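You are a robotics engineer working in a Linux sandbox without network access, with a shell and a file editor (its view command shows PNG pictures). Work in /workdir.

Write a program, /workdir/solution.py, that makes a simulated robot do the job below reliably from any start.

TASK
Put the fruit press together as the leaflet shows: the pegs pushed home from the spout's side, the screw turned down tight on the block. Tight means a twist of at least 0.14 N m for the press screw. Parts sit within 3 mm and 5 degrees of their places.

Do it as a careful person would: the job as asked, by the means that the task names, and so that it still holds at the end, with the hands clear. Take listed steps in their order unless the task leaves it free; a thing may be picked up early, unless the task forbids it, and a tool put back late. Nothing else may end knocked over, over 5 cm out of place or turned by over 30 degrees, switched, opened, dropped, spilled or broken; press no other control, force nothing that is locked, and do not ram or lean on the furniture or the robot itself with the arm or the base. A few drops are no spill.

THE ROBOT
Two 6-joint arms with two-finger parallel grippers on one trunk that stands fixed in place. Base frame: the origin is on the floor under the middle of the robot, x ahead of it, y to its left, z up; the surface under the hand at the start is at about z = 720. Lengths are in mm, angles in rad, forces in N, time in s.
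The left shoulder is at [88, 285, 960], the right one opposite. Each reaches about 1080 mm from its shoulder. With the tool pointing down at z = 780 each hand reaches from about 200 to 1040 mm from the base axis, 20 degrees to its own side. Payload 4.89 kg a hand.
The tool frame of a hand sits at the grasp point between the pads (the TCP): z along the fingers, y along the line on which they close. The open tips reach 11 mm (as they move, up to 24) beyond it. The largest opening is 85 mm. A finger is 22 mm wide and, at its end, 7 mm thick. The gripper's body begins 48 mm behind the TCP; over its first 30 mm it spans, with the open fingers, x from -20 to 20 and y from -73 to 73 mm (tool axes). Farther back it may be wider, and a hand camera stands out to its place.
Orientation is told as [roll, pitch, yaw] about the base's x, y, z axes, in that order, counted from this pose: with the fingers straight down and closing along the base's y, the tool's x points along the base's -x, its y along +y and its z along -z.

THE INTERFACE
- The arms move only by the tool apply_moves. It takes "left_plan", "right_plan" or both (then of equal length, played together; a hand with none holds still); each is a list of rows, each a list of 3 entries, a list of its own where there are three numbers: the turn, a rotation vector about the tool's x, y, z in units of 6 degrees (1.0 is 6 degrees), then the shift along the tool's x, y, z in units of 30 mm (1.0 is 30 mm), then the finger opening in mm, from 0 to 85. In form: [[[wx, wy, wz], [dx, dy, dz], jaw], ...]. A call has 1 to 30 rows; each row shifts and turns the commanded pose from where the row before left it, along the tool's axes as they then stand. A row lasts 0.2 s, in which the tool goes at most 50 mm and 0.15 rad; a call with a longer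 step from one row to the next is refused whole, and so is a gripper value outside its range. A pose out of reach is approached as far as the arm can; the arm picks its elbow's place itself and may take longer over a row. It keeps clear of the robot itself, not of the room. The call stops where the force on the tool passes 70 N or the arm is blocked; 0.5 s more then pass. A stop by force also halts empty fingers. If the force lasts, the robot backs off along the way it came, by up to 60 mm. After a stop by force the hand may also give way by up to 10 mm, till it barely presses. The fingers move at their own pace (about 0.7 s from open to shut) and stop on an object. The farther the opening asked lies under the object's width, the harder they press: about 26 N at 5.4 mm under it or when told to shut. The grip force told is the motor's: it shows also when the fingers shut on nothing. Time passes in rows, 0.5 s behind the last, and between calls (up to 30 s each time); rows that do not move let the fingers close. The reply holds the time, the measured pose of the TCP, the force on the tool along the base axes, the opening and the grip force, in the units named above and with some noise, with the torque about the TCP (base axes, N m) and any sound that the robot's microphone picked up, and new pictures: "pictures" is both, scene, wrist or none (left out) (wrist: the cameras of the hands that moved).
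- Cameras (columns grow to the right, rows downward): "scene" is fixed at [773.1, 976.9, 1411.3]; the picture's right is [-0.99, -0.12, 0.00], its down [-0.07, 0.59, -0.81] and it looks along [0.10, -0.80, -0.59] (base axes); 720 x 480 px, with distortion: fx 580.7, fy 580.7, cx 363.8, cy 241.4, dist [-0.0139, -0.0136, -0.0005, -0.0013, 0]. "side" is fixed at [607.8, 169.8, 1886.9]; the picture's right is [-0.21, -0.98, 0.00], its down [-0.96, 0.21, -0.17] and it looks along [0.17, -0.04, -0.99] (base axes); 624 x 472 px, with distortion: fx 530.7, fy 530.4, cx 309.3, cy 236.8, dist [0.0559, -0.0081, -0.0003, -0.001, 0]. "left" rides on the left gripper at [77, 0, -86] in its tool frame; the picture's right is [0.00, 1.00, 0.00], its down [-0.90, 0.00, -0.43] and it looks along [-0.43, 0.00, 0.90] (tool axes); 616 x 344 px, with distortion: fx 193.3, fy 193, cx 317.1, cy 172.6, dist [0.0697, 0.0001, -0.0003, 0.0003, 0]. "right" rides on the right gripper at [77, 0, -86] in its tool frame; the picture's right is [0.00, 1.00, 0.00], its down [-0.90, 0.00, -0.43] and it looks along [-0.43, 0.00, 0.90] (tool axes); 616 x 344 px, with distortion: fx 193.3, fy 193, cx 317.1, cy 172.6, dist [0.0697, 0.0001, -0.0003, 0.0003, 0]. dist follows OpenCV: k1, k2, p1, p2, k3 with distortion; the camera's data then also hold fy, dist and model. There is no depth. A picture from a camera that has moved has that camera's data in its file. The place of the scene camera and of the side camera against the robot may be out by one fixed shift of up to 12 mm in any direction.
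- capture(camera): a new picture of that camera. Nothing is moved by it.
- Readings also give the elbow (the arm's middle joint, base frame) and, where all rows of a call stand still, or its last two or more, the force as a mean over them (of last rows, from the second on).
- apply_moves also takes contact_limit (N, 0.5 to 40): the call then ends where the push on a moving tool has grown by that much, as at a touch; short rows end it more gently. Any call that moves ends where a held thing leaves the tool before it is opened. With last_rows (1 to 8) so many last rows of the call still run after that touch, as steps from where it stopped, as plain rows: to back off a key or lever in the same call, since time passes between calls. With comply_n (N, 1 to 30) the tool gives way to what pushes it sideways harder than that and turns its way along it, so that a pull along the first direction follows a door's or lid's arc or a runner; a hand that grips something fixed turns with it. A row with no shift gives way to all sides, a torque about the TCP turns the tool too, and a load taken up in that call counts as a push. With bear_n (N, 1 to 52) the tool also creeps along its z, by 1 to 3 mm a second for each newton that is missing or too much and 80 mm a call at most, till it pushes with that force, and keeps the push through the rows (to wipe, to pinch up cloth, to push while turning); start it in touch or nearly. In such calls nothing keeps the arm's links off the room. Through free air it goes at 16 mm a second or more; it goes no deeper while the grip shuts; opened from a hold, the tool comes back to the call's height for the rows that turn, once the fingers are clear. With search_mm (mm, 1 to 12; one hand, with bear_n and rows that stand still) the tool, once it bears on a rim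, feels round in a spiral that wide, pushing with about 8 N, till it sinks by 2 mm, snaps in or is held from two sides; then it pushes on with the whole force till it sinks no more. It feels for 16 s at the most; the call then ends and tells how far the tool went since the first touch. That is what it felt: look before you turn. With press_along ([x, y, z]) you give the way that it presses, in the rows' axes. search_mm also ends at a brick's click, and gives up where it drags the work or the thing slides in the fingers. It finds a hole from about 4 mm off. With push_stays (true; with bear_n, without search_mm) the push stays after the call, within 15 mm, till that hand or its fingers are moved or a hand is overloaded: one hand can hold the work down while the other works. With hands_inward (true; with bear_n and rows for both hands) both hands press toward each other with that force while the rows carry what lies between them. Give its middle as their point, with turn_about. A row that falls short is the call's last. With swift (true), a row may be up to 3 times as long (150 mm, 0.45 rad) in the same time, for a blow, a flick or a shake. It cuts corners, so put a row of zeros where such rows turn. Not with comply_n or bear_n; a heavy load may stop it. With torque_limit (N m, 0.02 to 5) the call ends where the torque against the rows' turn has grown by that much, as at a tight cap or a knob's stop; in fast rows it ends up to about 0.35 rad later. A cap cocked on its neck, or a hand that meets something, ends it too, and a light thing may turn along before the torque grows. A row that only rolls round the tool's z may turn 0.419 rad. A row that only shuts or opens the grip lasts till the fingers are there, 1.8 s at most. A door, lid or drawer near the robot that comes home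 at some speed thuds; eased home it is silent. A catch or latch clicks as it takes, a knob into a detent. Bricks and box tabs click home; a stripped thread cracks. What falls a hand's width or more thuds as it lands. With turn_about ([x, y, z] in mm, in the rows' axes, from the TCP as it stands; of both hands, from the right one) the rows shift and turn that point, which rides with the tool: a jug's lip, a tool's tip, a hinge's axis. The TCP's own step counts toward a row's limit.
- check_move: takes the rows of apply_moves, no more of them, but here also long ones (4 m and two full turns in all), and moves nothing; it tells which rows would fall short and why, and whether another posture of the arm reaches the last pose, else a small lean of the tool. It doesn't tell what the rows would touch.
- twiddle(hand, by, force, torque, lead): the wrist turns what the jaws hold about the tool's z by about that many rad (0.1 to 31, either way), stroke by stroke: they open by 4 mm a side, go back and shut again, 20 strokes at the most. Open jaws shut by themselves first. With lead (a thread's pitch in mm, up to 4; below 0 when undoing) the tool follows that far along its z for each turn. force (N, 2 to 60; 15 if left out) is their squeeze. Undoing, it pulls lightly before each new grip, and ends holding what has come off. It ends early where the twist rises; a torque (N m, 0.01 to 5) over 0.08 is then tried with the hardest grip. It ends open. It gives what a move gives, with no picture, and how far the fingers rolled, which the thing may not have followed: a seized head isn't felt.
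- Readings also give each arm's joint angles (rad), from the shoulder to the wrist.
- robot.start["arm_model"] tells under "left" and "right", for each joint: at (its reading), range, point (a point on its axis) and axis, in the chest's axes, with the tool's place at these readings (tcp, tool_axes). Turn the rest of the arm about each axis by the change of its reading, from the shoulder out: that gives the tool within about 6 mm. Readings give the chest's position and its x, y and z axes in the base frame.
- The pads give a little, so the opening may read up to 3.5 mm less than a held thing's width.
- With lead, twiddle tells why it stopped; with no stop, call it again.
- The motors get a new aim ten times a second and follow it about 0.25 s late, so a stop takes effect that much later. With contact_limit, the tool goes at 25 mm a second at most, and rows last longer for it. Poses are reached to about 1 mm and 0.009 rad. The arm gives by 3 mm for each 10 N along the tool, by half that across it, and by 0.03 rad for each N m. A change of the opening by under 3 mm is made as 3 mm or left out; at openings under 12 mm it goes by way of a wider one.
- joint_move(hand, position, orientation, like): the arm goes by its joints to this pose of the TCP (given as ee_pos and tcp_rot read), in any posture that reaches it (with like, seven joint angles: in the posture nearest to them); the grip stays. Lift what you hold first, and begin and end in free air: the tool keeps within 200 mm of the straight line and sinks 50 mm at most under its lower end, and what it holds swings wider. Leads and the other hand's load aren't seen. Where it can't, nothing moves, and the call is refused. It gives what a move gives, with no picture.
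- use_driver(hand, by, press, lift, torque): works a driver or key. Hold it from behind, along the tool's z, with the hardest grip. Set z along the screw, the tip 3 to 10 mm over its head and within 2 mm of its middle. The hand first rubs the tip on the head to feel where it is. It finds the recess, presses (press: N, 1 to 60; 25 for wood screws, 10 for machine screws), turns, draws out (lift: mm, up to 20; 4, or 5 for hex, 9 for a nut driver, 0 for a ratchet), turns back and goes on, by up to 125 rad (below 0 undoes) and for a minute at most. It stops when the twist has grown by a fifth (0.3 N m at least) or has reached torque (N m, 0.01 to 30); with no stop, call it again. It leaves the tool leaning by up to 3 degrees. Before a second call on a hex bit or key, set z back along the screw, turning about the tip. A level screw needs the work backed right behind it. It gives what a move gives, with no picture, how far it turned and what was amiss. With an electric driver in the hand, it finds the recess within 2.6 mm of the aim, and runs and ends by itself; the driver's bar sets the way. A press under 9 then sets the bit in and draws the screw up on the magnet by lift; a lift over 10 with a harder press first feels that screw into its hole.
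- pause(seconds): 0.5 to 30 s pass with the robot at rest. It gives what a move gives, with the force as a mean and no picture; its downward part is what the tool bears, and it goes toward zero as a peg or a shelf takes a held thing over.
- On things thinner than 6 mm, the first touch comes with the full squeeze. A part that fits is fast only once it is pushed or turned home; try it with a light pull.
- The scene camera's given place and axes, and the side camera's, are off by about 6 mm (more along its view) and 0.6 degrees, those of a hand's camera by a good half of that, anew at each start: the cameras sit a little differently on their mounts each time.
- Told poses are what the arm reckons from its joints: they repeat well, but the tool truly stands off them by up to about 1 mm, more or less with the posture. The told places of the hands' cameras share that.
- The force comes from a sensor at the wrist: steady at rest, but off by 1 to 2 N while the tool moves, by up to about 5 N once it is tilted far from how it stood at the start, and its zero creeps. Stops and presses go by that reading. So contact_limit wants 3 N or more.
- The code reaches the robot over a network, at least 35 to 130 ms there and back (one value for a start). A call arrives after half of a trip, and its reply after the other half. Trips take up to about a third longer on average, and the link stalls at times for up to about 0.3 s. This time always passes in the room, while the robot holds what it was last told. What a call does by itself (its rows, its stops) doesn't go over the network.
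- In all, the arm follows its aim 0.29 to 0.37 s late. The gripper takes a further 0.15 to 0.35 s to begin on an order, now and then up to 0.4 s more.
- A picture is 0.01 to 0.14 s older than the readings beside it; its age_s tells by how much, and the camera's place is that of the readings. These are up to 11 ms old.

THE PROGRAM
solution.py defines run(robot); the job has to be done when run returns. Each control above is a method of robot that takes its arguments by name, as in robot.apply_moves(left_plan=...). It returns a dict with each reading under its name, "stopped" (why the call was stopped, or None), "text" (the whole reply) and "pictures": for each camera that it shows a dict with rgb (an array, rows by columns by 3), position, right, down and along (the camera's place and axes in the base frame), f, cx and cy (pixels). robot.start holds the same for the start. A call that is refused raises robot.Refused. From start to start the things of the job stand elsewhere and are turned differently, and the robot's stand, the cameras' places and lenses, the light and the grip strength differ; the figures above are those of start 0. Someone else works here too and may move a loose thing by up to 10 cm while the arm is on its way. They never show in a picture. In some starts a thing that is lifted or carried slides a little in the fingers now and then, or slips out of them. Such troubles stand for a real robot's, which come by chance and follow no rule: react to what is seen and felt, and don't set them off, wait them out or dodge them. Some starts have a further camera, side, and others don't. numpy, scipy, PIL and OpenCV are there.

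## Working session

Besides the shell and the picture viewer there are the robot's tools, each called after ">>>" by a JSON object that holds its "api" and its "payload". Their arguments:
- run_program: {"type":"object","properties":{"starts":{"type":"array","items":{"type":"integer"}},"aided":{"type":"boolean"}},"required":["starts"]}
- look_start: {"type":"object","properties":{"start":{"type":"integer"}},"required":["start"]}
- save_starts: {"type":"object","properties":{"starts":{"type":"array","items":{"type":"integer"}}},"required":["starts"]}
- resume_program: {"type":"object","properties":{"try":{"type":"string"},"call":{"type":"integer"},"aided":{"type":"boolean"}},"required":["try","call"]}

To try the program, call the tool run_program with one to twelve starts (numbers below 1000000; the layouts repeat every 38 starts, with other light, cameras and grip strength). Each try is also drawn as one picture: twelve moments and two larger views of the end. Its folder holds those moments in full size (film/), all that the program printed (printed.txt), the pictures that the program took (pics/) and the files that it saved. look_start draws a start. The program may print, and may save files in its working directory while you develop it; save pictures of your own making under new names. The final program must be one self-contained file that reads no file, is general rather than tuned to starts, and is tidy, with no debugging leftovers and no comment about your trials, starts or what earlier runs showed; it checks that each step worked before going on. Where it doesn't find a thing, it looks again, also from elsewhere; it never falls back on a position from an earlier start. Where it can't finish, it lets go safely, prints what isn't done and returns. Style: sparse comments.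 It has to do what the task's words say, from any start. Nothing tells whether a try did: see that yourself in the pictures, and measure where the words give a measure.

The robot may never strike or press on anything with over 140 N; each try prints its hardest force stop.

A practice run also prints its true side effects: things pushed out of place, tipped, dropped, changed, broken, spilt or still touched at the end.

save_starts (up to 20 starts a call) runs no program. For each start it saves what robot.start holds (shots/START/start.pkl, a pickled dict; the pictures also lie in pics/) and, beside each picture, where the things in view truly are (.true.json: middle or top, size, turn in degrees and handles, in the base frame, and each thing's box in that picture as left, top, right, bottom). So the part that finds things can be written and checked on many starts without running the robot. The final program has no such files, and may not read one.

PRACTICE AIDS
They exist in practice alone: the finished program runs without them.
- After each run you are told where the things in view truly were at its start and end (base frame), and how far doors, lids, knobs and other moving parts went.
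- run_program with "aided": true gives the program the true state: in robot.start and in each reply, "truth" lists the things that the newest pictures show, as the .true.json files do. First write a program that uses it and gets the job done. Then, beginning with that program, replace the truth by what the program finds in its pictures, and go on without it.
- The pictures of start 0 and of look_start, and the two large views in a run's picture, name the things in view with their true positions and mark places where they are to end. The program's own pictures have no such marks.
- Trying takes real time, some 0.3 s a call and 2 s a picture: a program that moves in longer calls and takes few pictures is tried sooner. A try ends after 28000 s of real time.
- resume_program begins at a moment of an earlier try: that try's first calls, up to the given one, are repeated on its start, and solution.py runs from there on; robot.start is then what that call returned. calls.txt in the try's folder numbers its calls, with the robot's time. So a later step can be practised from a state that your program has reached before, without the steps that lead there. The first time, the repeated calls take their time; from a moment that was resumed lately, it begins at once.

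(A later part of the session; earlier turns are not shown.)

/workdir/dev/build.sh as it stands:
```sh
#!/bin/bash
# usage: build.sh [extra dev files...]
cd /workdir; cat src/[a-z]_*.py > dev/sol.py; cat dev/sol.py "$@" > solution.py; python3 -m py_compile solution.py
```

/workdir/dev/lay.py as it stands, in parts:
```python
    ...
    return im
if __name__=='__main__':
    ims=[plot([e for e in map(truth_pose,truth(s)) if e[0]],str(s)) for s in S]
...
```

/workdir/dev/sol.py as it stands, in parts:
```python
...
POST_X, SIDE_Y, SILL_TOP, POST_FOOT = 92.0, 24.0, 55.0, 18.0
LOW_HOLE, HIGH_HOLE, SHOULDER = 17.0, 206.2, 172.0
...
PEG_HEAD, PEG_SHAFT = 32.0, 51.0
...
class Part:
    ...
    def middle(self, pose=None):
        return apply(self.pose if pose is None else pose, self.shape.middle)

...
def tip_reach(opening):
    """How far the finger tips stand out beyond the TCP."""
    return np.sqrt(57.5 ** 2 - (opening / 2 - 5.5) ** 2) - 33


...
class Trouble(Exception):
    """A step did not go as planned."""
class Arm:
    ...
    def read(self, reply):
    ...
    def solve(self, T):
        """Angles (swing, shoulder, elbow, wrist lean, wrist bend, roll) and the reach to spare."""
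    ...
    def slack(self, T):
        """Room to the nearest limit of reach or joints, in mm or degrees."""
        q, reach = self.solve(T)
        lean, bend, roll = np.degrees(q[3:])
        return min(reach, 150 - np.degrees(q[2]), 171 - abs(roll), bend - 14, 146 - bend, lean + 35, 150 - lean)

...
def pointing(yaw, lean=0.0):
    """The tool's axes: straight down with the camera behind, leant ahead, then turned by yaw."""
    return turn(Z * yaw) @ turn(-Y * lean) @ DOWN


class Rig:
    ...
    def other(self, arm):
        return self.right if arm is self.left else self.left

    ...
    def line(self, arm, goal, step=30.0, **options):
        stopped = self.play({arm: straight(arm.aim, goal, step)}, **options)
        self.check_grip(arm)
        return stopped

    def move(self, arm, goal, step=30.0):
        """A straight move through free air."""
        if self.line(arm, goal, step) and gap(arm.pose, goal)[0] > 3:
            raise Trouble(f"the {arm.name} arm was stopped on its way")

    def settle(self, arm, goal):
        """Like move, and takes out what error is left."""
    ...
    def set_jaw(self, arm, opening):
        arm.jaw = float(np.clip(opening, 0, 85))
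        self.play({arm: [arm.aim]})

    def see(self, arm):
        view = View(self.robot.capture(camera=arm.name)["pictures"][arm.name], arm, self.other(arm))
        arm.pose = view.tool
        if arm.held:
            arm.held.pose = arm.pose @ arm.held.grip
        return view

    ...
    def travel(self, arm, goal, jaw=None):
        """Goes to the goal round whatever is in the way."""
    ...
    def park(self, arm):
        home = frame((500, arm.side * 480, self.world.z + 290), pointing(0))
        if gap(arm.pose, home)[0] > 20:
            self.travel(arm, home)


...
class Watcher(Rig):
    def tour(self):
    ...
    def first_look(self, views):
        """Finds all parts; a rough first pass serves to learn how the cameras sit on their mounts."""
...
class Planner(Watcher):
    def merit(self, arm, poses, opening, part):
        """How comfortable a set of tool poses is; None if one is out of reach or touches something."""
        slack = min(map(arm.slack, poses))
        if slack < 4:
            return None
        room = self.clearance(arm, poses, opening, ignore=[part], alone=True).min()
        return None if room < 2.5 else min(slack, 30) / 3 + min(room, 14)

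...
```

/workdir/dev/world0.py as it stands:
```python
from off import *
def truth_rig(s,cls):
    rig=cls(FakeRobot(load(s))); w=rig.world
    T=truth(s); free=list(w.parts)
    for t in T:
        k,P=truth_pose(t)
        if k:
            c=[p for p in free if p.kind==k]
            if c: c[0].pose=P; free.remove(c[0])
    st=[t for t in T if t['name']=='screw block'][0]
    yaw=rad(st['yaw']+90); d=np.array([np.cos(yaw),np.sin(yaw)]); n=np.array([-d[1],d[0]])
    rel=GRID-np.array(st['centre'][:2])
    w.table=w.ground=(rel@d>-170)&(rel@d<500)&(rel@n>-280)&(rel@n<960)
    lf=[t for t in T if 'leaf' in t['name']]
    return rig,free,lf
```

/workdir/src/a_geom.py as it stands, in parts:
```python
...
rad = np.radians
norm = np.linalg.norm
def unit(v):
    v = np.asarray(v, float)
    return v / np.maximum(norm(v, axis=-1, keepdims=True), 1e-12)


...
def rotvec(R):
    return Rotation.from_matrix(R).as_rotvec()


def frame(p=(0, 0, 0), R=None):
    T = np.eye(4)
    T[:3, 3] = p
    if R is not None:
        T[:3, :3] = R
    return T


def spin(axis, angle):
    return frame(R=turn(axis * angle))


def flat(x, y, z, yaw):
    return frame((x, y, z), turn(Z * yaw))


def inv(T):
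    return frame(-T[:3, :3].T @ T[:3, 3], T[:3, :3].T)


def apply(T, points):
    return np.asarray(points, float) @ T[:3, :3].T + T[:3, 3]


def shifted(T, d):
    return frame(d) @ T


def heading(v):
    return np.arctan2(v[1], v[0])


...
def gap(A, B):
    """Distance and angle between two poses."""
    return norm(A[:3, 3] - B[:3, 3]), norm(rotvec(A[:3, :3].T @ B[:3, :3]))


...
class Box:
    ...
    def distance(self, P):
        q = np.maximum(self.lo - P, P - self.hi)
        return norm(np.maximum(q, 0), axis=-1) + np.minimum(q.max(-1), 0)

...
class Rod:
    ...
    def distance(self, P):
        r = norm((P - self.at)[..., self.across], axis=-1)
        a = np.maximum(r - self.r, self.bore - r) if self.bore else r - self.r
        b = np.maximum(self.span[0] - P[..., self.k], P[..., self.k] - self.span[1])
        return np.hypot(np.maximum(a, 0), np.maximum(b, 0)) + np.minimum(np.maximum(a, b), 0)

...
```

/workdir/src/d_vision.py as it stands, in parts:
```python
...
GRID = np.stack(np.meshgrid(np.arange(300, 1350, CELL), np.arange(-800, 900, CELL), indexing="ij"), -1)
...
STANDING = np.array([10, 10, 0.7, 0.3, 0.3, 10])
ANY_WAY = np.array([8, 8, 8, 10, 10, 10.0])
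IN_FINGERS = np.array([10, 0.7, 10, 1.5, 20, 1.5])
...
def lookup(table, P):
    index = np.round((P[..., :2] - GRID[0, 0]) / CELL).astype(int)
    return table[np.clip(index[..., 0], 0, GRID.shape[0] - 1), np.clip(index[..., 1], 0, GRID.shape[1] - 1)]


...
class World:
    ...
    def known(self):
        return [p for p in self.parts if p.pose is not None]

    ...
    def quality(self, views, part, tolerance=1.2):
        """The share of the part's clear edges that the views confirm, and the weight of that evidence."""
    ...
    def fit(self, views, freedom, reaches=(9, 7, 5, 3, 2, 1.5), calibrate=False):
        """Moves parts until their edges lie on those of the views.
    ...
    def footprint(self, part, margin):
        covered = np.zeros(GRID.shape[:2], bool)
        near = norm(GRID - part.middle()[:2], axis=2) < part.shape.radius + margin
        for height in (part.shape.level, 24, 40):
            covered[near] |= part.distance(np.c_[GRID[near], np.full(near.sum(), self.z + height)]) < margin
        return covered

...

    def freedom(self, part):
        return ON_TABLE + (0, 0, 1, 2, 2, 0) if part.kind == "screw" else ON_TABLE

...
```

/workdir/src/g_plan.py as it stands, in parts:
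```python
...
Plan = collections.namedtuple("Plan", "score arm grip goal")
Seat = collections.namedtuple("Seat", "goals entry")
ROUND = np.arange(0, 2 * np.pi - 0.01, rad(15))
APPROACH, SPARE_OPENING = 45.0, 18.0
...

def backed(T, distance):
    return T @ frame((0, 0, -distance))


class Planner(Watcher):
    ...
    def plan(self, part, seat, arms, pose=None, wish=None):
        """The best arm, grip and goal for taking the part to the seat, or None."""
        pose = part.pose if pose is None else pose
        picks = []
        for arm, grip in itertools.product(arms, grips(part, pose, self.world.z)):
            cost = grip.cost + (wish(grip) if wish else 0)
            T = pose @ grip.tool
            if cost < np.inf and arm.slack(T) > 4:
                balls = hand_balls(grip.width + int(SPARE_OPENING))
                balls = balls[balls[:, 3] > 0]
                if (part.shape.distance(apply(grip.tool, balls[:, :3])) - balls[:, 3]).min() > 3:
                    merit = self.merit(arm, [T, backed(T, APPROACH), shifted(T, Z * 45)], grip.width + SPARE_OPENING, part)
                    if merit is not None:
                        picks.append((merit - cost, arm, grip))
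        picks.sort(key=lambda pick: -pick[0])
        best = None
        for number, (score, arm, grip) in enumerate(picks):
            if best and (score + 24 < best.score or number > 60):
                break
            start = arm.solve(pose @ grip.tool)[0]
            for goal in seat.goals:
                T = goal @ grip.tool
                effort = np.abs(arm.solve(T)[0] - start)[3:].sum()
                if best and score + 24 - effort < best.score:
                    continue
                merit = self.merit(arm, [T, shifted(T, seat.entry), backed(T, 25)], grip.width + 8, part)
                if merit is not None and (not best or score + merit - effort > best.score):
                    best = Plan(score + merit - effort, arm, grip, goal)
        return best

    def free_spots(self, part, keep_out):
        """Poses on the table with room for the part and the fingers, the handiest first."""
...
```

```bash
cd /workdir && python3 - <<'E'
p='src/g_plan.py'; s=open(p).read()
s=s.replace('''Seat = collections.namedtuple("Seat", "goals entry")
''','''# place() gives the frame in which the goals, and the shift from which they are entered, are told.
Seat = collections.namedtuple("Seat", "place goals entry")
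''')
s=s.replace('''        best = None
        for number, (score''','''        best, place = None, seat.place()
        entry = place[:3, :3] @ seat.entry
        for number, (score''').replace("T = goal @ grip.tool\n","T = place @ goal @ grip.tool\n").replace("shifted(T, seat.entry)","shifted(T, entry)")
s=s.replace('''def backed(T, distance):''','''def spot_on_table(pose):
    return Seat(lambda: pose, [np.eye(4)], pose[2, :3] * 25)


def backed(T, distance):''')
open(p,'w').write(s)
E
cat > src/h_hands.py <<'E'


# ---------------------------------------------------------------- taking and putting

class Handler(Planner):
    def __init__(self, robot):
        super().__init__(robot)
        self.base = self.world.parts[0]
        self.keep_out = np.zeros(GRID.shape[:2], bool)

    def press(self):
        return (self.base, *(p for p in self.world.known() if p.seat))

    def confirm(self, views, part):
        """Refines the place of a part on the table; fails if it is not where it was."""
        before = part.pose
        group = self.press() if part is self.base else (part,)
        self.world.fit(views, {group: self.world.freedom(part)})
        score, weight = self.world.quality(views, part)
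        log("  confirm", part.kind, *gap(before, part.pose), score, weight)
        if score < 0.45:
            raise Trouble(f"the {part.kind} is not where it was")

    def feel(self, arm, goal, force, step=2.0):
        """Goes toward the goal until something is touched; returns the way that is left."""
        self.line(arm, goal, step, contact_limit=force)
        arm.aim = arm.pose
        return gap(arm.pose, goal)[0]

    def take(self, part, plan):
        arm, grip = plan.arm, plan.grip
        log("take", part.kind, arm.name, plan.score, np.degrees(arm.solve(part.pose @ grip.tool)[0]))
        self.park(self.other(arm))
        for _ in range(3):
            before = part.pose
            self.travel(arm, backed(part.pose @ grip.tool, APPROACH), grip.width + SPARE_OPENING)
            self.confirm([self.see(arm)], part)
            if gap(before, part.pose)[0] < 4:
                break
        goal = part.pose @ grip.tool
        if self.feel(arm, backed(goal, 6), 8, 5) > 4 or self.feel(arm, goal, 6) > 3:
            self.move(arm, backed(goal, APPROACH))
            raise Trouble(f"the fingers met something above the {part.kind}")
        self.set_jaw(arm, 0)
        log("  closed", arm.width, arm.force, inv(goal)[:3] @ arm.pose[:, 3])
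        if not max(grip.width - 7, 1.5) < arm.width < grip.width + 6:
            self.set_jaw(arm, grip.width + SPARE_OPENING)
            self.move(arm, backed(goal, APPROACH))
            raise Trouble(f"the {part.kind} was not caught")
        offset = apply(inv(goal), arm.pose[:3, 3]) * (1, 0, 1)
        arm.held, arm.holding, part.holder, part.grip = part, arm.width, arm, inv(grip.tool @ frame(offset))
        self.move(arm, shifted(arm.pose, Z * (14 if part is self.base else 30)), 10)
        log("  lifted", arm.width, arm.force, arm.torque)
        self.look_at_load(arm)

    def look_at_load(self, arm, freedom=None):
        """Measures how the part sits in the fingers, and with the same picture any other parts."""
        part, view = arm.held, self.see(arm)
        before = part.pose
        self.world.fit([view], {part: IN_FINGERS, **(freedom or {})})
        score, weight = self.world.quality([view], part)
        part.grip = inv(arm.pose) @ part.pose
        log("  in hand", part.kind, (part.middle() - part.middle(before)) @ arm.pose[:3, :3],
            np.degrees(rotvec(part.pose[:3, :3] @ before[:3, :3].T) @ arm.pose[:3, :3]), score, weight)
        return view

    def line_up(self, arm, seat, goal, freedom):
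        """Brings the held part in front of its seat, by sight."""
        def wanted():
            return seat.place() @ frame(seat.entry) @ goal

        part = arm.held
        self.travel(arm, shifted(wanted(), seat.place()[:3, :3] @ unit(seat.entry) * 8) @ inv(part.grip))
        for number in range(5):
            before = wanted()
            view = self.look_at_load(arm, freedom())
            d, a = gap(part.pose, wanted())
            log("  line up", (wanted() - before)[:3, 3], d, np.degrees(a), self.world.quality([view], self.base))
            if d < 0.9 and a < rad(0.8):
                break
            self.settle(arm, wanted() @ inv(part.grip))

    def let_go(self, arm, way=None):
        part = arm.held
        arm.held = part.holder = None
        arm.aim = arm.pose
        self.set_jaw(arm, arm.width + 12)
        self.move(arm, backed(arm.pose, 35) if way is None else shifted(arm.pose, way), 15)

    def put_down(self, arm, pose):
        part = arm.held
        self.travel(arm, shifted(pose, Z * 16) @ inv(part.grip))
        self.look_at_load(arm)
        self.settle(arm, shifted(pose, Z * 7) @ inv(part.grip))
        left = self.feel(arm, shifted(pose, Z * -5) @ inv(part.grip), 4, 1.2)
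        log("  down", left, arm.force)
        part.pose = shifted(part.pose, Z * (pose[2, 3] - part.pose[2, 3]))
        self.let_go(arm)
        part.pose = self.world.rested(part)
        self.confirm([self.see(arm)], part)

    def move_aside(self, part, usable):
        """Puts the part on a free spot of the table from which usable(pose) holds."""
        spots = self.free_spots(part, self.keep_out)
        for pose in self.spread(part, spots):
            if usable(pose):
                plan = self.plan(part, spot_on_table(pose), self.arms)
                if plan:
                    log("aside", part.kind, part.middle(), part.middle(pose))
                    self.take(part, plan)
                    return self.put_down(plan.arm, pose)
        raise Trouble(f"there is no way to take the {part.kind}")

    def spread(self, part, spots, count=40):
        """The cheapest spots, leaving out those much like an earlier one."""
        tried = []
        for _, pose in sorted(spots, key=lambda spot: spot[0]):
            if all(norm(part.middle(pose) - part.middle(T)) > 70 or gap(pose, T)[1] > 0.9 for T in tried):
                tried.append(pose)
                yield pose
                if len(tried) == count:
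                    return

    def fetch(self, part, seat, arms, wish=None):
        """Takes the part in a grip that suits the seat, if need be by way of a handier spot."""
        plan = self.plan(part, seat, arms, wish=wish)
        if plan is None:
            self.move_aside(part, lambda pose: self.plan(part, seat, arms, pose, wish))
            plan = self.plan(part, seat, arms, wish=wish)
        if plan is None:
            raise Trouble(f"there is no grip for the {part.kind}")
        self.take(part, plan)
        return plan.arm, plan.goal
E
python3 - <<'E'
p='/workdir/src/d_vision.py'; s=open(p).read()
s=s.replace('''    def freedom(self, part):''','''    def rested(self, part):
        """The pose in which the part comes to lie when it is let go just over the table."""
        shape = part.shape
        axis = {"peg": X, "screw": Z}.get(part.kind)
        if axis is not None:
            rest = shape.rests[0]
            yaw = heading(part.pose[:3, :3] @ axis) - heading(rest[:3, :3] @ axis)
        else:
            rest = max((r @ spin(Z, t) for r in shape.rests for t in (0, np.pi)), key=lambda r: r[2, :3] @ part.pose[2, :3])
            yaw = heading((part.pose[:3, :3] @ rest[:3, :3].T)[:, 0])
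        pose = flat(0, 0, self.z, yaw) @ rest
        return shifted(pose, (part.middle() - part.middle(pose)) * (1, 1, 0))

    def freedom(self, part):''')
open(p,'w').write(s)
E
cat > src/i_job.py <<'E'


# ---------------------------------------------------------------- the job

ENDS = (POST_X, -POST_X)
HALF_TURNS = [np.eye(4), spin(Z, np.pi)]
ANY_TURN = [spin(Z, a) for a in ROUND]
PEG_TURNS = [spin(Z, -np.pi / 2) @ spin(X, rad(a)) for a in (0, -15, 15)]


def peg_wish(grip):
    """The hand leans toward the tip with its camera behind, so that it sees the hole."""
    lean = np.degrees(np.arcsin(grip.tool[0, 2]))
    return abs(lean - 22) / 2 if 10 < lean < 35 and grip.tool[0, 0] < 0 else np.inf


class Job(Handler):
    def __init__(self, robot):
        super().__init__(robot)
        self.site = None

    def parts(self, kind):
        return [p for p in self.world.parts if p.kind == kind]

    def seated(self, name):
        return next((p for p in self.world.parts if p.seat == name), None)

    def post_seat(self, x):
        return Seat(lambda: self.base.pose @ frame((x, 0, POST_FOOT)), HALF_TURNS, Z * 43)

    def peg_seat(self, x, high):
        def place():
            post = self.seated(("post", x))
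            if high and post:
                return post.pose @ frame((0, SIDE_Y, HIGH_HOLE))
            return self.base.pose @ frame((x, SIDE_Y, POST_FOOT + (HIGH_HOLE if high else LOW_HOLE)))
        return Seat(place, PEG_TURNS, Y * (PEG_SHAFT + 5))

    def working_room(self, site):
        """The cells that the base and the fingers need at this site."""
        P = np.abs(apply(inv(site), np.dstack([GRID, np.full(GRID.shape[:2], site[2, 3])])))
        return (P[..., 0] < 140) & (P[..., 1] < 112)

    def reach_at(self, site):
        left = [frame((x, y, z), pointing(-np.pi / 2, rad(22))) for x in ENDS for y, z in ((110, 55), (48, 244))]
        left += [frame((x, 10, 185), pointing(-np.pi / 2, rad(65))) for x in ENDS] + [frame((0, 0, 285), pointing(0, rad(15)))]
        right = [frame((x, -40, z), pointing(np.pi / 2, rad(35))) for x in ENDS for z in (55, 235)]
        right += [frame((0, 0, 350), pointing(0))]
        return min(arm.slack(site @ T) for arm, poses in zip(self.arms, (left, right)) for T in poses)

    def choose_site(self):
        """A place for the base, spout to the left, that both arms reach and where little is in the way."""
        world, options = self.world, []
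        inland = ndimage.binary_erosion(world.table, iterations=7)
        prints = {p: world.footprint(p, 2) for p in world.known() if p is not self.base}
        for x, y, yaw in itertools.product(range(660, 800, 15), range(-130, 80, 20), rad((0, 10, 20))):
            site = flat(x, y, world.z, yaw)
            feet = apply(site, [(a, b, 0) for a in (-67, 67) for b in (-80, 80)])
            reach = self.reach_at(site)
            if reach < 8 or not lookup(inland, feet).all():
                continue
            room = self.working_room(site)
            blockers = [p for p, cells in prints.items() if (cells & room).any()]
            margin = min(p.distance(site[:3, 3][None] + Z * 20)[0] for p in self.parts("stand") if p.pose is not None)
            if all(p.kind != "stand" for p in blockers) and world.fixture_gap[room].min() > 60:
                cost = sum(1 if p.kind == "peg" else 1.5 for p in blockers) - min(reach, 20) / 8 - min(margin, 200) / 50
                options.append((cost, site, blockers))
        if not options:
            raise Trouble("there is no room to work")
        _, self.site, blockers = min(options, key=lambda option: option[0])
        self.keep_out = ndimage.binary_dilation(self.working_room(self.site), iterations=5)
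        log("site", self.site[:3, 3], np.degrees(heading(self.site[:, 0])), [p.kind for p in blockers])
        return blockers

    def set_base(self):
        for part in self.choose_site():
            seat = Seat(lambda: self.site @ frame((POST_X, SIDE_Y, 35)), PEG_TURNS, Y * 56)
            self.move_aside(part, lambda pose: self.handy(part, pose))
        arm, _ = self.fetch(self.base, spot_on_table(self.site), self.arms)
        self.put_down(arm, self.site)

    def handy(self, part, pose):
        """Whether the arm that will fit the part can take it well from there."""
        arm = self.left if part.kind in ("peg", "post", "beam") else self.right
        if part.kind == "peg":
            seat = Seat(lambda: self.site @ frame((0, 200, 235)), PEG_TURNS, Y * 10)
            return self.plan(part, seat, [arm], pose, peg_wish)
        return self.plan(part, spot_on_table(shifted(pose, Z * 50)), [arm], pose)

    def best_of(self, kind, seat, arms, wish=None):
        loose = [p for p in self.parts(kind) if not p.seat and p.pose is not None]
        if not loose:
            raise Trouble(f"a {kind} is missing")
        plans = [self.plan(p, seat, arms, wish=wish) for p in loose]
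        return max(zip(loose, plans), key=lambda entry: entry[1].score if entry[1] else -np.inf)[0]

    def set_post(self, x):
        seat = self.post_seat(x)
        post = self.best_of("post", seat, self.arms)
        arm, goal = self.fetch(post, seat, self.arms)
        self.line_up(arm, seat, goal, lambda: {self.press(): STANDING})
        home = seat.place() @ goal @ inv(post.grip)
        for depth in (30, 15, 4, -3):
            left = self.feel(arm, shifted(home, Z * depth), 10)
            log("  post in", depth, left, arm.force, arm.torque, arm.pose[:3, 3] - home[:3, 3])
        self.let_go(arm)
        post.seat = ("post", x)
        post.pose = seat.place()
        view = self.see(arm)
        self.world.fit([view], {self.press(): STANDING})
        self.world.fit([view], {post: ANY_WAY})
        E = inv(seat.place()) @ post.pose
        log("  post", E[:3, 3], np.degrees(rotvec(E[:3, :3])), self.world.quality([view], post))
E
cat > dev/t_plan.py <<'E'
from world0 import *
out=[]
sol.log=lambda *a:None
class Dry(Job):
    def take(s,part,plan):
        arm=plan.arm; s.park(s.other(arm))
        s.travel(arm,backed(part.pose@plan.grip.tool,APPROACH),plan.grip.width+18)
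        arm.held,part.holder,part.grip=part,arm,inv(plan.grip.tool)
        s.go(arm,shifted(part.pose@plan.grip.tool,Z*(14 if part is s.base else 30))); arm.width=arm.jaw=arm.holding=plan.grip.width
        lean=np.degrees(np.arccos(-arm.pose[2,2]))
        out.append(f'{part.kind}:{arm.name[0]}{plan.score:.0f}/{lean:.0f}')
    def go(s,arm,T):
        arm.pose=arm.aim=T
        if arm.held: arm.held.pose=T@arm.held.grip
    def play(s,plans,**o):
        for a,p in plans.items(): s.go(a,p[-1]); a.width=a.jaw if not a.held else a.width; s.rows+=len(p)
    def drop(s,arm,pose):
        part=arm.held; s.go(arm,pose@inv(part.grip)); arm.held=part.holder=None; s.go(arm,backed(arm.pose,35))
    def put_down(s,arm,pose):
        s.travel(arm,shifted(pose,Z*16)@inv(arm.held.grip)); s.drop(arm,pose); out.append('(down)')
    def fit_part(s,kind,name,seat,arms,wish=None):
        part=s.best_of(kind,seat,arms,wish)
        arm,goal=s.fetch(part,seat,arms,wish)
        s.travel(arm,seat.place()@frame(seat.entry+unit(seat.entry)*8)@goal@inv(part.grip))
        s.drop(arm,seat.place()@goal); part.seat=name
        if kind=='post': part.pose=seat.place()
if __name__=='__main__':
  for n in map(int,sys.argv[1:]):
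    rig,free,lf=truth_rig(n,Dry); out.clear(); rig.rows=0; t=time.process_time()
    B=lambda z:(lambda:rig.base.pose@frame((0,0,z)))
    try:
        rig.set_base()
        for x in ENDS: rig.fit_part('post',('post',x),rig.post_seat(x),rig.arms)
        for x in ENDS: rig.fit_part('peg',('low',x),rig.peg_seat(x,0),[rig.left],peg_wish)
        rig.fit_part('basket','basket',Seat(B(67),ANY_TURN,Z*30),rig.arms)
        rig.fit_part('block','block',Seat(B(121),ANY_TURN,Z*34),rig.arms)
        rig.fit_part('beam','beam',Seat(B(190),HALF_TURNS,Z*64),rig.arms)
        for x in ENDS: rig.fit_part('peg',('high',x),rig.peg_seat(x,1),[rig.left],peg_wish)
        rig.fit_part('screw','screw',Seat(B(204),ANY_TURN,Z*30),rig.arms,lambda g:0 if g.tool[2,2]<-0.75 else np.inf)
        res='OK'
    except Trouble as e: res='FAIL '+str(e)
    print(n,res,[p.kind for p in free],np.round(rig.site[:2,3]) if rig.site is not None else '',f'{time.process_time()-t:.0f}s',rig.rows,' '.join(out).replace(' (down)','*'),flush=True)
E
dev/build.sh; cd dev; (timeout 550 python3 t_plan.py 0 1 2 3 4 5 > v/a.txt 2>&1 & timeout 550 python3 t_plan.py 6 7 8 9 10 13 > v/b.txt 2>&1; wait); cat v/a.txt v/b.txt
```

```text
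0 OK [] [735. -30.] 13s 807 basket:r42/30* peg:l41/0* base:l46/0* post:l35/15 post:l40/15 peg:l34/22 peg:l34/22 basket:r44/30 block:r39/0 beam:l47/0 peg:l36/22 peg:l33/30 screw:r47/0* screw:r33/45
1 FAIL the left arm has no free way [] [735. -90.] 13s 701 peg:r41/0* peg:r41/0* base:l47/0* post:l40/15 post:l42/15 peg:l34/22 peg:l33/22 basket:r43/30 block:r39/0 beam:l47/0 peg:l35/22 peg:r41/0* peg:l25/30
2 FAIL there is no way to take the screw [] [780.  10.] 16s 922 block:r48/0* peg:l41/0* base:r42/30* post:l28/0* post:l37/30 post:l45/0* post:l25/15 peg:l34/22 peg:l33/22 basket:r48/0 block:r39/0 beam:l47/0 peg:l35/22 peg:r41/0* peg:l32/30
3 OK [] [735.  50.] 12s 942 peg:l41/0* peg:l39/0* peg:r40/0* base:l46/15* post:l36/15 post:l38/15 peg:l34/22 peg:l34/22 basket:r48/0 block:r40/0 beam:l47/0 peg:l36/22 peg:r40/0* peg:l30/30 screw:r33/45
4 OK [] [765.  10.] 13s 863 peg:r41/0* peg:l41/0* base:l46/0* post:l37/30 post:l35/30 peg:l32/22 peg:l32/22 basket:r48/0 block:r39/0 beam:l47/0 peg:l34/22 peg:l34/22 screw:r46/0* screw:r38/45
5 OK [] [705. -50.] 13s 844 peg:l41/0* peg:r41/0* base:l47/0* post:l39/30 post:l41/30 peg:l33/22 peg:l33/22 basket:r48/0 block:r39/0 beam:l48/0 peg:l29/30 peg:l29/15 screw:r47/0* screw:r33/45
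6 OK [] [735.  10.] 13s 863 block:r48/0* peg:l41/0* peg:r41/0* base:l46/0* post:l32/15 post:l30/15 peg:l32/22 peg:l29/22 basket:r47/15 block:r39/0 beam:l47/0 peg:l36/22 peg:l26/30 screw:r36/45
7 OK [] [690. -30.] 15s 935 peg:l41/0* peg:r40/0* base:l47/0* post:l30/15 post:l41/15 peg:l34/22 peg:l34/22 basket:r48/0 block:r39/0 beam:l47/0 peg:l35/22 peg:r40/0* peg:l32/30 screw:r41/0* screw:r38/45
8 OK [] [735. -30.] 7s 935 peg:r38/15* peg:r41/0* peg:r41/0* base:l47/0* post:l39/30 post:l40/15 peg:l31/22 peg:l34/22 basket:r47/15 block:r30/45 beam:l47/0 peg:r40/0* peg:l31/30 peg:r40/0* peg:l32/30 screw:r30/45
9 FAIL there is no way to take the basket [] [720.  70.] 20s 372 peg:l41/0* peg:l41/0* base:l47/0* post:l38/30 post:l39/30 peg:l32/22 peg:l32/22
10 FAIL there is no way to take the basket [] [795. -30.] 25s 428 peg:l39/0* peg:r41/0* base:l46/0* post:l33/15 post:l36/15 peg:l33/22 peg:l32/22
13 FAIL there is no way to take the beam [] [ 765. -110.] 18s 608 base:r46/0* post:l29/0* post:l32/30 post:l43/15* post:l42/15 peg:l35/22 peg:l35/22 basket:r48/0 block:r39/0
```

```bash
cd /workdir && cat >> src/i_job.py <<'E'

    def back_up(self, x, height):
        """Sets the right hand's finger tips behind the wood, on both sides of where the peg comes out."""
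        arm = self.right
        corner = frame((11, 0, -tip_reach(20)))
        poses = [self.base.pose @ frame((x, -SIDE_Y - 1, height), pointing(np.pi / 2, rad(lean))) @ corner
                 for lean in (35, 27, 45, 55)]
        away = self.base.pose[:3, 1] * -20
        merits = [self.merit(arm, [shifted(T, away)], 20, None) or -np.inf for T in poses]
        goal = poses[int(np.argmax(np.round(np.array(merits) / 4)))]
        self.travel(arm, shifted(goal, away), 20)
        self.feel(arm, goal, 4)
        log("  backing", arm.force, arm.pose[:3, 3] - goal[:3, 3])
E
cat > dev/t1.py <<'E'
def peg_test(rig,x,high):
    L,R=rig.arms
    seat=rig.peg_seat(x,high)
    peg=rig.best_of('peg',seat,[L],peg_wish)
    arm,goal=rig.fetch(peg,seat,[L],peg_wish)
    rig.back_up(x,215 if high else 35)
    rig.line_up(L,seat,goal,lambda:{rig.press():STANDING})
    home=seat.place()@goal@inv(peg.grip); B=rig.base.pose[:3,:3]
    rig.rest(); f0=L.force.copy(); g0=R.force.copy(); hold=R.pose.copy()
    s=56.
    while s>-25:
        s-=3 if s>12 else 1.5
        err=(hold[:3,3]-R.pose[:3,3])@B[:,1]
        st=rig.play({L:[shifted(home,B[:,1]*s)],R:[shifted(R.aim,B[:,1]*max(err,0)*0.7)]})
        f=(L.force-f0)@B
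        log('   s',s,(L.pose[:3,3]-home[:3,3])@B,f,(R.force-g0)@B,(R.pose[:3,3]-hold[:3,3])@B,L.width)
        if st or f[1]>42: break
    view=rig.look_at_load(L,{rig.press():STANDING})
    log('  peg at',(inv(seat.place())@peg.pose)[:3,3])
    rig.play({L:[L.pose],R:[R.pose]})
    rig.let_go(L); peg.seat=('peg',x,high)
    rig.move(R,shifted(R.pose,B[:,1]*-20))
    view=rig.see(L)
    rig.world.fit([view],{rig.press():STANDING}); rig.world.fit([view],{peg:ANY_WAY})
    log('  peg at',(inv(seat.place())@peg.pose)[:3,3],rig.world.quality([view],peg))
def run(robot):
    rig=Job(robot)
    try:
        rig.first_look(rig.tour())
        rig.set_base()
        for x in ENDS: rig.set_post(x)
        for x in ENDS: peg_test(rig,x,0)
    except Trouble as e: log('TROUBLE',e)
    for i in range(12): print('.')
E
cat > dev/hooks.py <<'E'


import pickle, time
def log(*a):
    def f(x):
        if isinstance(x,(np.ndarray,tuple,list)) and len(x) and not isinstance(x[0],str): return '['+' '.join(f'{v:.1f}' if abs(v)>=1 else f'{v:.2f}' for v in np.ravel(x))+']'
        if isinstance(x,(float,np.floating)): return f'{x:.2f}'
        return str(x)
    print(*map(f,a), flush=True)
E
dev/build.sh dev/hooks.py dev/t1.py
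```

```text
(no output)
```

>>> {"api": "run_program", "payload": {"starts": [4,5]}}

```text
start 4: the program ran to its end; ended at 331 s after 181 calls; force stops 0; side effects: fp peg is still touched; picture: runs/008_start4/film.png
truly, at the start (base frame, mm): press base middle [843.0, 88.0, 764.0], turned 67.0 degrees; press post middle [785.0, 292.0, 738.0], turned -91.0 degrees; press post middle [784.0, 359.0, 738.0], turned -93.0 degrees; press peg middle [639.0, 174.0, 728.0], turned -96.0 degrees; press peg middle [636.0, 131.0, 728.0], turned -94.0 degrees; press peg middle [632.0, 67.0, 728.0], turned -101.0 degrees; press peg middle [656.0, -22.0, 728.0], turned -79.0 degrees; slatted basket middle [938.0, -150.0, 760.0], turned 36.0 degrees; pressing block middle [943.0, -287.0, 743.0], turned -136.0 degrees; press beam middle [875.0, 445.0, 739.0], turned -174.0 degrees; press screw middle [591.0, -146.0, 737.0], turned -113.0 degrees; screw block middle [740.0, -240.0, 740.0], turned -90.0 degrees
truly, at the end (base frame, mm): press base middle [765.0, 16.0, 764.0], turned -167.0 degrees; press post middle [676.0, -5.0, 853.0], turned -169.0 degrees; press post middle [856.0, 34.0, 853.0], turned -167.0 degrees; press peg middle [639.0, 174.0, 728.0], turned -96.0 degrees; press peg middle [856.0, 89.0, 742.0], turned 79.0 degrees; press peg middle [656.0, 232.0, 729.0], turned -101.0 degrees; press peg middle [656.0, -176.0, 759.0], turned -78.0 degrees; slatted basket middle [943.0, -147.0, 760.0], turned 32.0 degrees; pressing block middle [943.0, -287.0, 743.0], turned -136.0 degrees; press beam middle [875.0, 445.0, 739.0], turned -174.0 degrees; press screw middle [591.0, -146.0, 737.0], turned -113.0 degrees; screw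 block middle [740.0, -240.0, 740.0], turned -90.0 degrees
0.64 -0.90 1.8] [0.46 0.86 0.70] 0.68 10.00
  line up [-0.12 -2.8 -0.26] 10.66 1.16 [0.79 22.0]
  in hand peg [-0.99 -0.19 1.1] [0.10 -0.89 0.17] 0.69 10.24
  line up [-0.09 -1.2 -0.46] 0.86 0.76 [0.78 22.6]
   s 53.00 [0.32 53.0 0.44] [0.23 -0.44 0.20] [-0.20 0.03 -0.30] [0.02 0.10 0.00] 16.80
   s 50.00 [-0.07 49.9 0.13] [-0.10 0.02 -0.10] [-0.38 0.16 -0.10] [0.02 0.10 0.00] 16.80
   s 47.00 [0.39 47.7 -0.07] [0.40 -0.06 -0.10] [-0.17 0.23 -0.10] [0.02 0.10 -0.10] 16.80
   s 44.00 [0.47 46.3 0.63] [-0.33 4.3 0.21] [-0.48 0.18 -0.20] [0.02 0.10 0.00] 16.80
   s 41.00 [1.1 44.1 1.0] [-0.15 6.7 1.2] [0.11 -3.2 -1.0] [0.28 -1.5 -0.20] 16.80
   s 38.00 [1.1 43.3 0.82] [-0.11 11.5 1.5] [-0.42 -6.5 -1.0] [0.46 -2.2 0.10] 16.80
   s 35.00 [1.9 42.3 0.32] [0.09 17.2 1.3] [-0.05 -11.2 -0.52] [0.42 -3.1 -0.00] 16.80
   s 32.00 [2.1 41.3 0.52] [-0.42 22.3 0.83] [-0.71 -17.3 -0.82] [1.2 -3.5 0.10] 16.80
   s 29.00 [2.7 40.4 0.02] [-0.17 29.0 0.14] [-0.15 -24.0 -1.0] [1.6 -3.8 0.30] 16.80
   s 26.00 [2.9 38.3 -1.1] [0.35 31.0 -1.3] [-1.3 -27.6 -1.2] [1.7 -3.8 0.30] 16.80
   s 23.00 [2.5 32.0 -0.19] [0.94 25.2 -1.8] [-1.1 -26.6 -1.1] [1.3 0.19 0.70] 16.80
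   s 20.00 [2.6 29.5 -0.49] [0.20 23.7 -1.7] [-1.4 -26.3 -1.0] [1.3 0.19 0.70] 16.80
   s 17.00 [2.2 25.3 -0.60] [0.00 21.8 -1.2] [-0.71 -23.1 -1.1] [1.5 1.8 0.40] 16.80
   s 14.00 [2.3 22.6 -0.90] [-0.58 22.0 -2.3] [-0.63 -23.2 -1.0] [1.4 1.8 0.40] 16.80
   s 11.00 [2.5 19.6 -2.1] [-0.97 22.0 -2.4] [-0.83 -23.2 -1.1] [1.4 1.8 0.40] 16.80
   s 9.50 [2.5 19.3 -1.9] [-0.98 23.2 -2.4] [-0.05 -23.4 -1.4] [1.5 1.7 0.40] 16.80
   s 8.00 [2.9 18.3 -1.4] [-0.01 25.5 -2.1] [-0.31 -24.3 -1.1] [1.6 1.3 0.40] 16.80
   s 6.50 [2.9 17.9 -1.1] [-0.12 28.1 -1.4] [-0.45 -25.2 -0.83] [1.6 0.97 0.30] 16.80
   s 5.00 [1.9 11.4 -1.8] [0.08 16.5 -2.8] [-0.34 -18.8 -0.23] [1.4 3.9 0.51] 7.40
   stop: stopped in row 1 (left hand): the held thing left the tool; the commanded pose is now the measured one
   s 3.50 [0.49 3.6 -0.03] [-0.11 -0.08 0.10] [1.1 -1.3 -0.50] [0.90 10.2 1.8] 0.00
  in hand peg [0.00 0.00 -0.00] [-0.00 0.00 -0.00] 0.00 0.00
  peg at [0.96 -5.1 1.5]
  peg at [2.2 -9.7 0.04] [0.55 4.5]
take peg left 32.42 [-42.9 57.8 69.3 76.9 107.8 52.7]
  confirm peg 0.58 0.00 0.92 14.46
  closed 17.20 [0.20 -0.10 0.50] [0.40 -0.18 -0.10]
  lifted 17.20 [0.60 -0.20 -0.10] [0.03 0.14 -0.03]
  in hand peg [-3.6 -0.44 3.8] [0.20 0.79 0.24] 1.00 10.43
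   stop: out of reach
TROUBLE the right arm was stopped on its way
.
.
.
.
.
.
.
.
.
.
.
.

start 5: the program ran to its end; ended at 406 s after 263 calls; force stops 0; side effects: none; picture: runs/008_start5/film.png
truly, at the start (base frame, mm): press base middle [856.0, 37.0, 764.0], turned -62.0 degrees; press post middle [724.0, 239.0, 738.0], turned -83.0 degrees; press post middle [713.0, 325.0, 738.0], turned -91.0 degrees; press peg middle [631.0, 143.0, 728.0], turned -88.0 degrees; press peg middle [638.0, 67.0, 728.0], turned -92.0 degrees; press peg middle [648.0, 2.0, 728.0], turned -92.0 degrees; press peg middle [630.0, -67.0, 728.0], turned -85.0 degrees; slatted basket middle [913.0, -218.0, 760.0], turned 137.0 degrees; pressing block middle [789.0, -183.0, 743.0], turned -179.0 degrees; press beam middle [701.0, 510.0, 739.0], turned -91.0 degrees; press screw middle [898.0, -369.0, 737.0], turned -146.0 degrees; screw block middle [740.0, -290.0, 740.0], turned -90.0 degrees
truly, at the end (base frame, mm): press base middle [751.0, -21.0, 764.0], turned -163.0 degrees; press post middle [664.0, -48.0, 853.0], turned -164.0 degrees; press post middle [840.0, 4.0, 853.0], turned -164.0 degrees; press peg middle [631.0, 143.0, 728.0], turned -88.0 degrees; press peg middle [641.0, 0.0, 742.0], turned -57.0 degrees; press peg middle [730.0, 158.0, 729.0], turned -32.0 degrees; press peg middle [827.0, 56.0, 743.0], turned -161.0 degrees; slatted basket middle [927.0, -222.0, 760.0], turned 140.0 degrees; pressing block middle [789.0, -183.0, 743.0], turned -179.0 degrees; press beam middle [701.0, 510.0, 739.0], turned -91.0 degrees; press screw middle [898.0, -369.0, 737.0], turned -146.0 degrees; screw block middle [740.0, -290.0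, 740.0], turned -90.0 degrees
.78 10.36
  line up [-1.1 1.2 0.33] 1.12 0.75 [0.70 29.1]
  in hand peg [-0.44 0.01 0.76] [-0.01 -0.40 -0.03] 0.71 10.69
  line up [0.15 0.03 0.19] 0.93 0.31 [0.71 28.9]
   s 53.00 [-0.27 53.1 -0.15] [-0.16 -0.15 -0.00] [-0.21 0.29 -0.20] [0.00 0.00 0.00] 16.80
   s 50.00 [-0.36 49.6 -0.06] [-0.11 0.57 0.40] [-0.28 0.10 -0.00] [0.00 0.00 0.00] 16.80
   s 47.00 [-0.37 47.0 -0.56] [0.26 0.43 0.50] [-0.32 0.01 -0.40] [0.00 0.00 0.00] 16.80
   s 44.00 [-0.59 43.7 -0.37] [0.14 0.69 0.60] [-0.06 0.13 -0.10] [0.00 0.00 0.00] 16.80
   s 41.00 [-0.09 42.2 -0.27] [-0.92 4.5 0.61] [-0.60 0.11 -0.10] [-0.09 0.03 -0.00] 16.80
   s 38.00 [0.04 40.2 -0.07] [-1.4 8.2 2.2] [-0.18 -2.0 -0.30] [0.27 -0.42 0.10] 16.80
   s 35.00 [-0.20 38.4 0.02] [-2.2 12.9 1.9] [0.19 -6.8 -0.21] [0.39 -1.8 0.40] 16.80
   s 32.00 [0.00 37.8 0.12] [-3.0 18.6 2.9] [0.54 -12.5 -1.4] [0.12 -2.3 0.60] 16.80
   s 29.00 [0.13 36.7 -0.18] [-1.8 24.4 3.3] [-0.76 -18.4 -2.2] [0.09 -3.5 0.69] 16.80
   s 26.00 [0.33 35.7 -1.4] [-2.1 31.3 2.8] [-0.60 -25.3 -3.0] [0.05 -4.0 0.79] 16.80
   s 23.00 [0.47 34.9 -1.5] [-1.6 36.8 1.3] [-2.2 -33.2 -3.2] [0.49 -3.9 0.89] 16.80
   s 20.00 [0.38 33.0 -2.5] [-0.29 41.8 -0.43] [-2.0 -38.7 -1.7] [0.52 -3.8 0.89] 17.30
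   s 17.00 [1.2 25.0 -1.9] [1.1 25.7 -0.15] [-2.3 -29.0 -0.56] [0.50 3.4 0.71] 16.80
   s 14.00 [1.4 22.8 -2.4] [-0.26 29.4 -1.6] [-1.8 -28.9 -0.55] [0.50 3.4 0.71] 16.80
   s 11.00 [1.3 20.3 -3.1] [0.04 28.4 -2.5] [-2.3 -29.3 -0.36] [0.50 3.4 0.71] 16.80
   s 9.50 [1.0 18.4 -3.6] [1.2 28.5 -2.9] [-2.1 -29.4 -0.36] [0.50 3.4 0.81] 16.80
   s 8.00 [0.88 17.7 -4.1] [-0.18 28.7 -2.7] [-1.8 -29.1 -0.35] [0.60 3.4 0.91] 16.80
   s 6.50 [0.96 17.0 -3.4] [-0.15 32.0 -1.6] [-1.9 -30.0 -1.1] [0.56 3.0 0.71] 16.80
   s 5.00 [0.96 16.1 -3.9] [-0.57 34.1 -1.4] [-1.7 -31.7 -0.56] [0.57 2.5 0.91] 16.80
   s 3.50 [0.66 15.3 -3.5] [-0.47 36.4 -1.5] [-1.7 -34.1 -1.1] [0.77 1.5 1.2] 16.80
   s 2.00 [0.99 14.8 -3.5] [-0.88 37.6 -1.4] [-1.3 -35.2 -0.86] [0.85 1.2 1.2] 16.80
   s 0.50 [0.66 8.6 -4.1] [0.65 24.3 -2.6] [-1.7 -26.3 0.55] [0.66 4.4 1.6] 7.70
   s -1.00 [0.28 6.4 -4.0] [0.32 23.6 -4.1] [-0.88 -24.9 1.3] [0.76 4.7 1.8] 7.70
   stop: stopped in row 1 (left hand): the held thing left the tool; the commanded pose is now the measured one
   s -2.50 [-0.57 -1.2 -0.05] [-0.22 1.1 0.90] [-0.64 -1.5 1.1] [-0.58 12.4 1.5] 0.00
  in hand peg [-0.01 0.00 0.00] [-0.00 0.00 0.00] 0.33 2.45
  peg at [-2.9 -10.8 0.52]
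  peg at [-3.5 -15.2 0.22] [0.63 4.4]
.
.
.
.
.
.
.
.
.
.
.
.
```

```bash
cd /workdir && grep -v '^   s \|^\.' runs/008_start5/printed.txt | sed -n '24,200p' | cut -c1-130; ls runs/008_start5/pics | tr '\n' ' '
```

```text
site [750.0 -30.0 720.5] 20.00 ['peg', 'peg']
aside peg [647.6 2.4 728.8] [732.0 160.0 729.1]
take peg left 40.62 [-25.5 45.3 88.3 90.0 90.0 23.1]
  confirm peg 0.86 0.00 0.91 15.38
  closed 16.80 [0.90 -0.10 0.10] [0.21 -0.22 -0.31]
  lifted 16.80 [0.30 0.50 -0.30] [-0.07 0.04 -0.01]
  in hand peg [-4.5 -0.04 4.5] [0.00 -0.90 0.07] 1.00 12.32
  in hand peg [1.0 -0.08 -1.4] [0.01 0.40 0.06] 1.00 12.32
   stop: stopped in row 10 (left hand): the force on the tool changed by as much as was asked; the commanded pose now l
  down 1.80 [0.10 0.20 0.70]
  confirm peg 2.80 0.00 0.94 15.71
aside peg [628.2 -67.0 728.8] [636.0 -248.0 729.1]
take peg right 40.65 [20.9 40.2 98.8 90.0 90.0 -16.1]
  confirm peg 1.03 0.00 0.95 14.80
  closed 16.80 [0.30 0.30 0.20] [-0.14 0.59 -0.61]
  lifted 16.80 [0.20 1.7 -0.70] [-0.24 0.01 -0.01]
  in hand peg [-4.5 0.43 4.5] [-0.11 -0.52 -0.22] 1.00 12.15
  in hand peg [-0.07 0.02 0.08] [-0.03 -0.17 0.11] 1.00 12.15
  down 0.53 [-0.20 0.80 2.7]
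  confirm peg 4.21 0.00 0.94 15.38
take base left 46.47 [-13.5 64.8 37.5 90.0 90.0 -3.5]
  confirm base 0.37 0.00 0.91 46.07
  closed 4.10 [-0.20 -1.6 0.70] [-0.32 0.13 0.36]
  lifted 4.10 [0.40 0.60 -8.1] [0.27 -0.05 -0.02]
  in hand base [-0.57 0.72 1.3] [-0.66 0.39 -0.36] 0.81 39.57
  in hand base [0.05 0.14 0.14] [-0.18 -0.05 -0.03] 0.80 38.13
   stop: stopped in row 10 (left hand): the force on the tool changed by as much as was asked; the commanded pose now l
  down 4.58 [-1.0 0.70 -4.6]
  confirm base 0.24 0.00 0.90 45.95
take post left 39.03 [2.8 54.9 64.9 120.0 91.8 -3.1]
  confirm post 0.11 0.00 0.84 34.52
  closed 25.90 [0.90 0.60 1.0] [0.05 -0.53 -0.71]
  lifted 25.90 [1.2 0.00 -0.80] [0.04 0.09 -0.09]
  in hand post [-0.21 0.14 0.11] [0.12 0.90 -0.06] 0.83 18.83
  in hand post [-0.20 -0.16 1.2] [-0.07 0.32 0.06] 0.99 16.56
  line up [-0.11 0.93 -0.15] 7.52 0.31 [0.95 19.8]
  in hand post [-0.08 0.04 0.50] [-0.08 0.18 -0.07] 0.92 16.12
  line up [-0.20 -0.20 0.02] 1.12 0.40 [0.89 18.1]
  in hand post [-0.08 -0.01 0.37] [-0.07 0.15 0.01] 0.95 16.28
  line up [-0.19 0.11 -0.25] 0.35 0.19 [0.89 18.4]
  post in 30 0.59 [-0.30 0.80 0.20] [-0.01 0.12 -0.01] [0.43 -0.41 30.0]
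  post in 15 0.39 [0.20 0.00 0.00] [-0.03 0.01 0.03] [-0.17 0.19 14.7]
  post in 4 0.52 [1.2 -0.90 1.3] [-0.08 0.00 -0.02] [-0.07 -0.31 4.4]
  post in -3 3.31 [0.10 0.30 9.6] [0.02 0.07 0.04] [0.03 -0.21 0.31]
  post [-0.58 -1.9 0.81] [-0.23 0.14 -0.61] [0.60 6.6]
take post left 40.90 [-2.3 57.8 59.1 119.7 85.4 8.0]
  confirm post 0.19 0.00 0.84 34.52
  closed 25.90 [1.9 0.70 2.2] [-0.36 -0.14 0.09]
  lifted 25.90 [0.90 0.20 -1.0] [0.02 0.08 -0.10]
  in hand post [-0.80 0.14 0.65] [0.17 1.2 -0.05] 0.86 19.42
  in hand post [-0.02 -0.04 0.58] [0.07 -0.11 0.03] 1.00 16.33
  line up [-0.24 1.6 0.44] 8.39 0.49 [0.92 19.7]
  in hand post [-0.19 -0.07 -0.25] [0.06 0.27 0.07] 0.96 16.00
  line up [0.32 -0.06 0.18] 1.24 0.53 [0.92 18.3]
  in hand post [0.07 0.04 0.06] [0.08 -0.11 0.01] 0.98 16.06
  line up [-0.40 0.25 -0.04] 0.54 0.19 [0.92 18.3]
  post in 30 1.29 [-0.10 0.50 0.20] [0.00 0.13 -0.04] [0.55 -0.82 30.8]
  post in 15 0.84 [-0.70 0.30 0.40] [-0.13 0.12 -0.03] [0.45 -0.42 14.4]
  post in 4 0.58 [0.40 0.00 -0.40] [-0.12 -0.01 0.02] [0.15 -0.32 3.5]
  post in -3 2.95 [1.3 -1.7 7.6] [-0.17 0.08 -0.01] [-0.35 -0.02 -0.07]
  post [-0.39 -2.7 0.90] [-0.37 0.17 -0.25] [0.70 7.6]
take peg left 34.28 [-37.9 56.2 75.0 68.9 83.5 -16.3]
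  confirm peg 1.75 0.00 0.89 14.34
  closed 16.80 [0.30 0.10 1.0] [-0.50 0.71 -0.30]
  lifted 16.80 [-0.10 0.30 -0.20] [-0.09 0.00 -0.01]
  in hand peg [-1.5 -0.08 2.1] [0.06 1.3 0.13] 0.94 10.75
  backing [-3.5 -1.0 10.0] [1.8 0.61 4.3]
  in hand peg [-0.79 -0.32 3.4] [0.23 2.0 0.44] 0.58 10.45
  line up [1.5 -3.0 -0.56] 10.26 2.39 [0.75 23.1]
  in hand peg [-1.2 -0.32 0.56] [0.22 -1.6 0.49] 0.60 10.00
  line up [0.28 -1.8 -0.44] 0.96 1.82 [0.74 23.6]
  in hand peg [0.33 -0.05 -0.78] [0.04 -0.12 0.14] 0.59 10.40
  line up [-0.01 0.48 -0.07] 0.22 0.34 [0.78 23.9]
  in hand peg [-1.4 -0.01 -0.70] [0.00 -0.62 -0.00] 0.20 2.24
  peg at [0.13 -12.1 -1.6]
  peg at [3.1 -14.6 1.2] [0.80 4.5]
take peg left 33.58 [-24.0 40.3 111.5 69.4 98.0 20.4]
  confirm peg 2.73 0.00 0.90 14.42
  closed 16.80 [-0.10 0.20 0.20] [-0.32 -0.13 0.81]
  lifted 16.80 [0.50 0.00 -1.4] [-0.01 0.00 0.03]
  in hand peg [-9.1 0.02 8.4] [-0.01 -7.2 0.33] 0.67 11.94
  backing [0.30 -0.40 -0.70] [0.92 -0.41 -0.74]
  in hand peg [-1.7 0.27 2.1] [-0.11 -1.3 -0.15] 0.65 11.38
  line up [-0.28 -0.36 -0.17] 6.25 1.15 [0.68 29.0]
  in hand peg [1.9 -0.26 -0.45] [0.10 4.0 0.01] 0.68 10.99
  line up [-0.25 -0.12 -0.11] 1.80 3.89 [0.73 28.7]
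  in hand peg [3.0 0.02 -2.4] [-0.04 4.0 -0.25] 0.87 10.75
  line up [0.85 -1.2 -0.24] 5.93 3.92 [0.70 29.0]
  in hand peg [0.98 0.29 -1.2] [-0.12 0.72 -0.13] 0.78 10.36
  line up [-1.1 1.2 0.33] 1.12 0.75 [0.70 29.1]
  in hand peg [-0.44 0.01 0.76] [-0.01 -0.40 -0.03] 0.71 10.69
  line up [0.15 0.03 0.19] 0.93 0.31 [0.71 28.9]
   stop: stopped in row 1 (left hand): the held thing left the tool; the commanded pose is now the measured one
  in hand peg [-0.01 0.00 0.00] [-0.00 0.00 0.00] 0.33 2.45
  peg at [-2.9 -10.8 0.52]
  peg at [-3.5 -15.2 0.22] [0.63 4.4]
000_left.json 000_left.png 000_right.json 000_right.png 000_scene.json 000_scene.png 000_side.json 000_side.png 004_left.json 004_left.png 006_left.json 006_left.png 009_left.json 009_left.png 011_left.json 011_left.png 014_left.json 014_left.png 016_left.json 016_left.png 019_left.json 019_left.png 023_right.json 023_right.png 025_right.json 025_right.png 028_right.json 028_right.png 030_right.json 030_right.png 033_right.json 033_right.png 035_right.json 035_right.png 038_right.json 038_right.png 042_left.json 042_left.png 048_left.json 048_left.png 051_left.json 051_left.png 060_left.json 060_left.png 064_right.json 064_right.png 070_right.json 070_right.png 073_right.json 073_right.png 082_right.json 082_right.png 086_left.json 086_left.png 091_left.json 091_left.png 095_left.json 095_left.png 103_left.json 103_left.png 105_left.json 105_left.png 111_left.json 111_left.png 115_left.json 115_left.png 120_left.json 120_left.png 126_left.json 126_left.png 134_left.json 134_left.png 136_left.json 136_left.png 142_left.json 142_left.png 146_left.json 146_left.png 149_left.json 149_left.png 151_left.json 151_left.png 159_left.json 159_left.png 161_left.json 161_left.png 167_left.json 167_left.png 173_left.json 173_left.png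 178_left.json 178_left.png 184_left.json 184_left.png 225_left.json 225_left.png 230_left.json 230_left.png 234_left.json 234_left.png 239_left.json 239_left.png 244_left.json 244_left.png 249_left.json 249_left.png 254_left.json 254_left.png 259_left.json 259_left.png 264_left.json 264_left.png 293_left.json 293_left.png 298_left.json 298_left.png 
```

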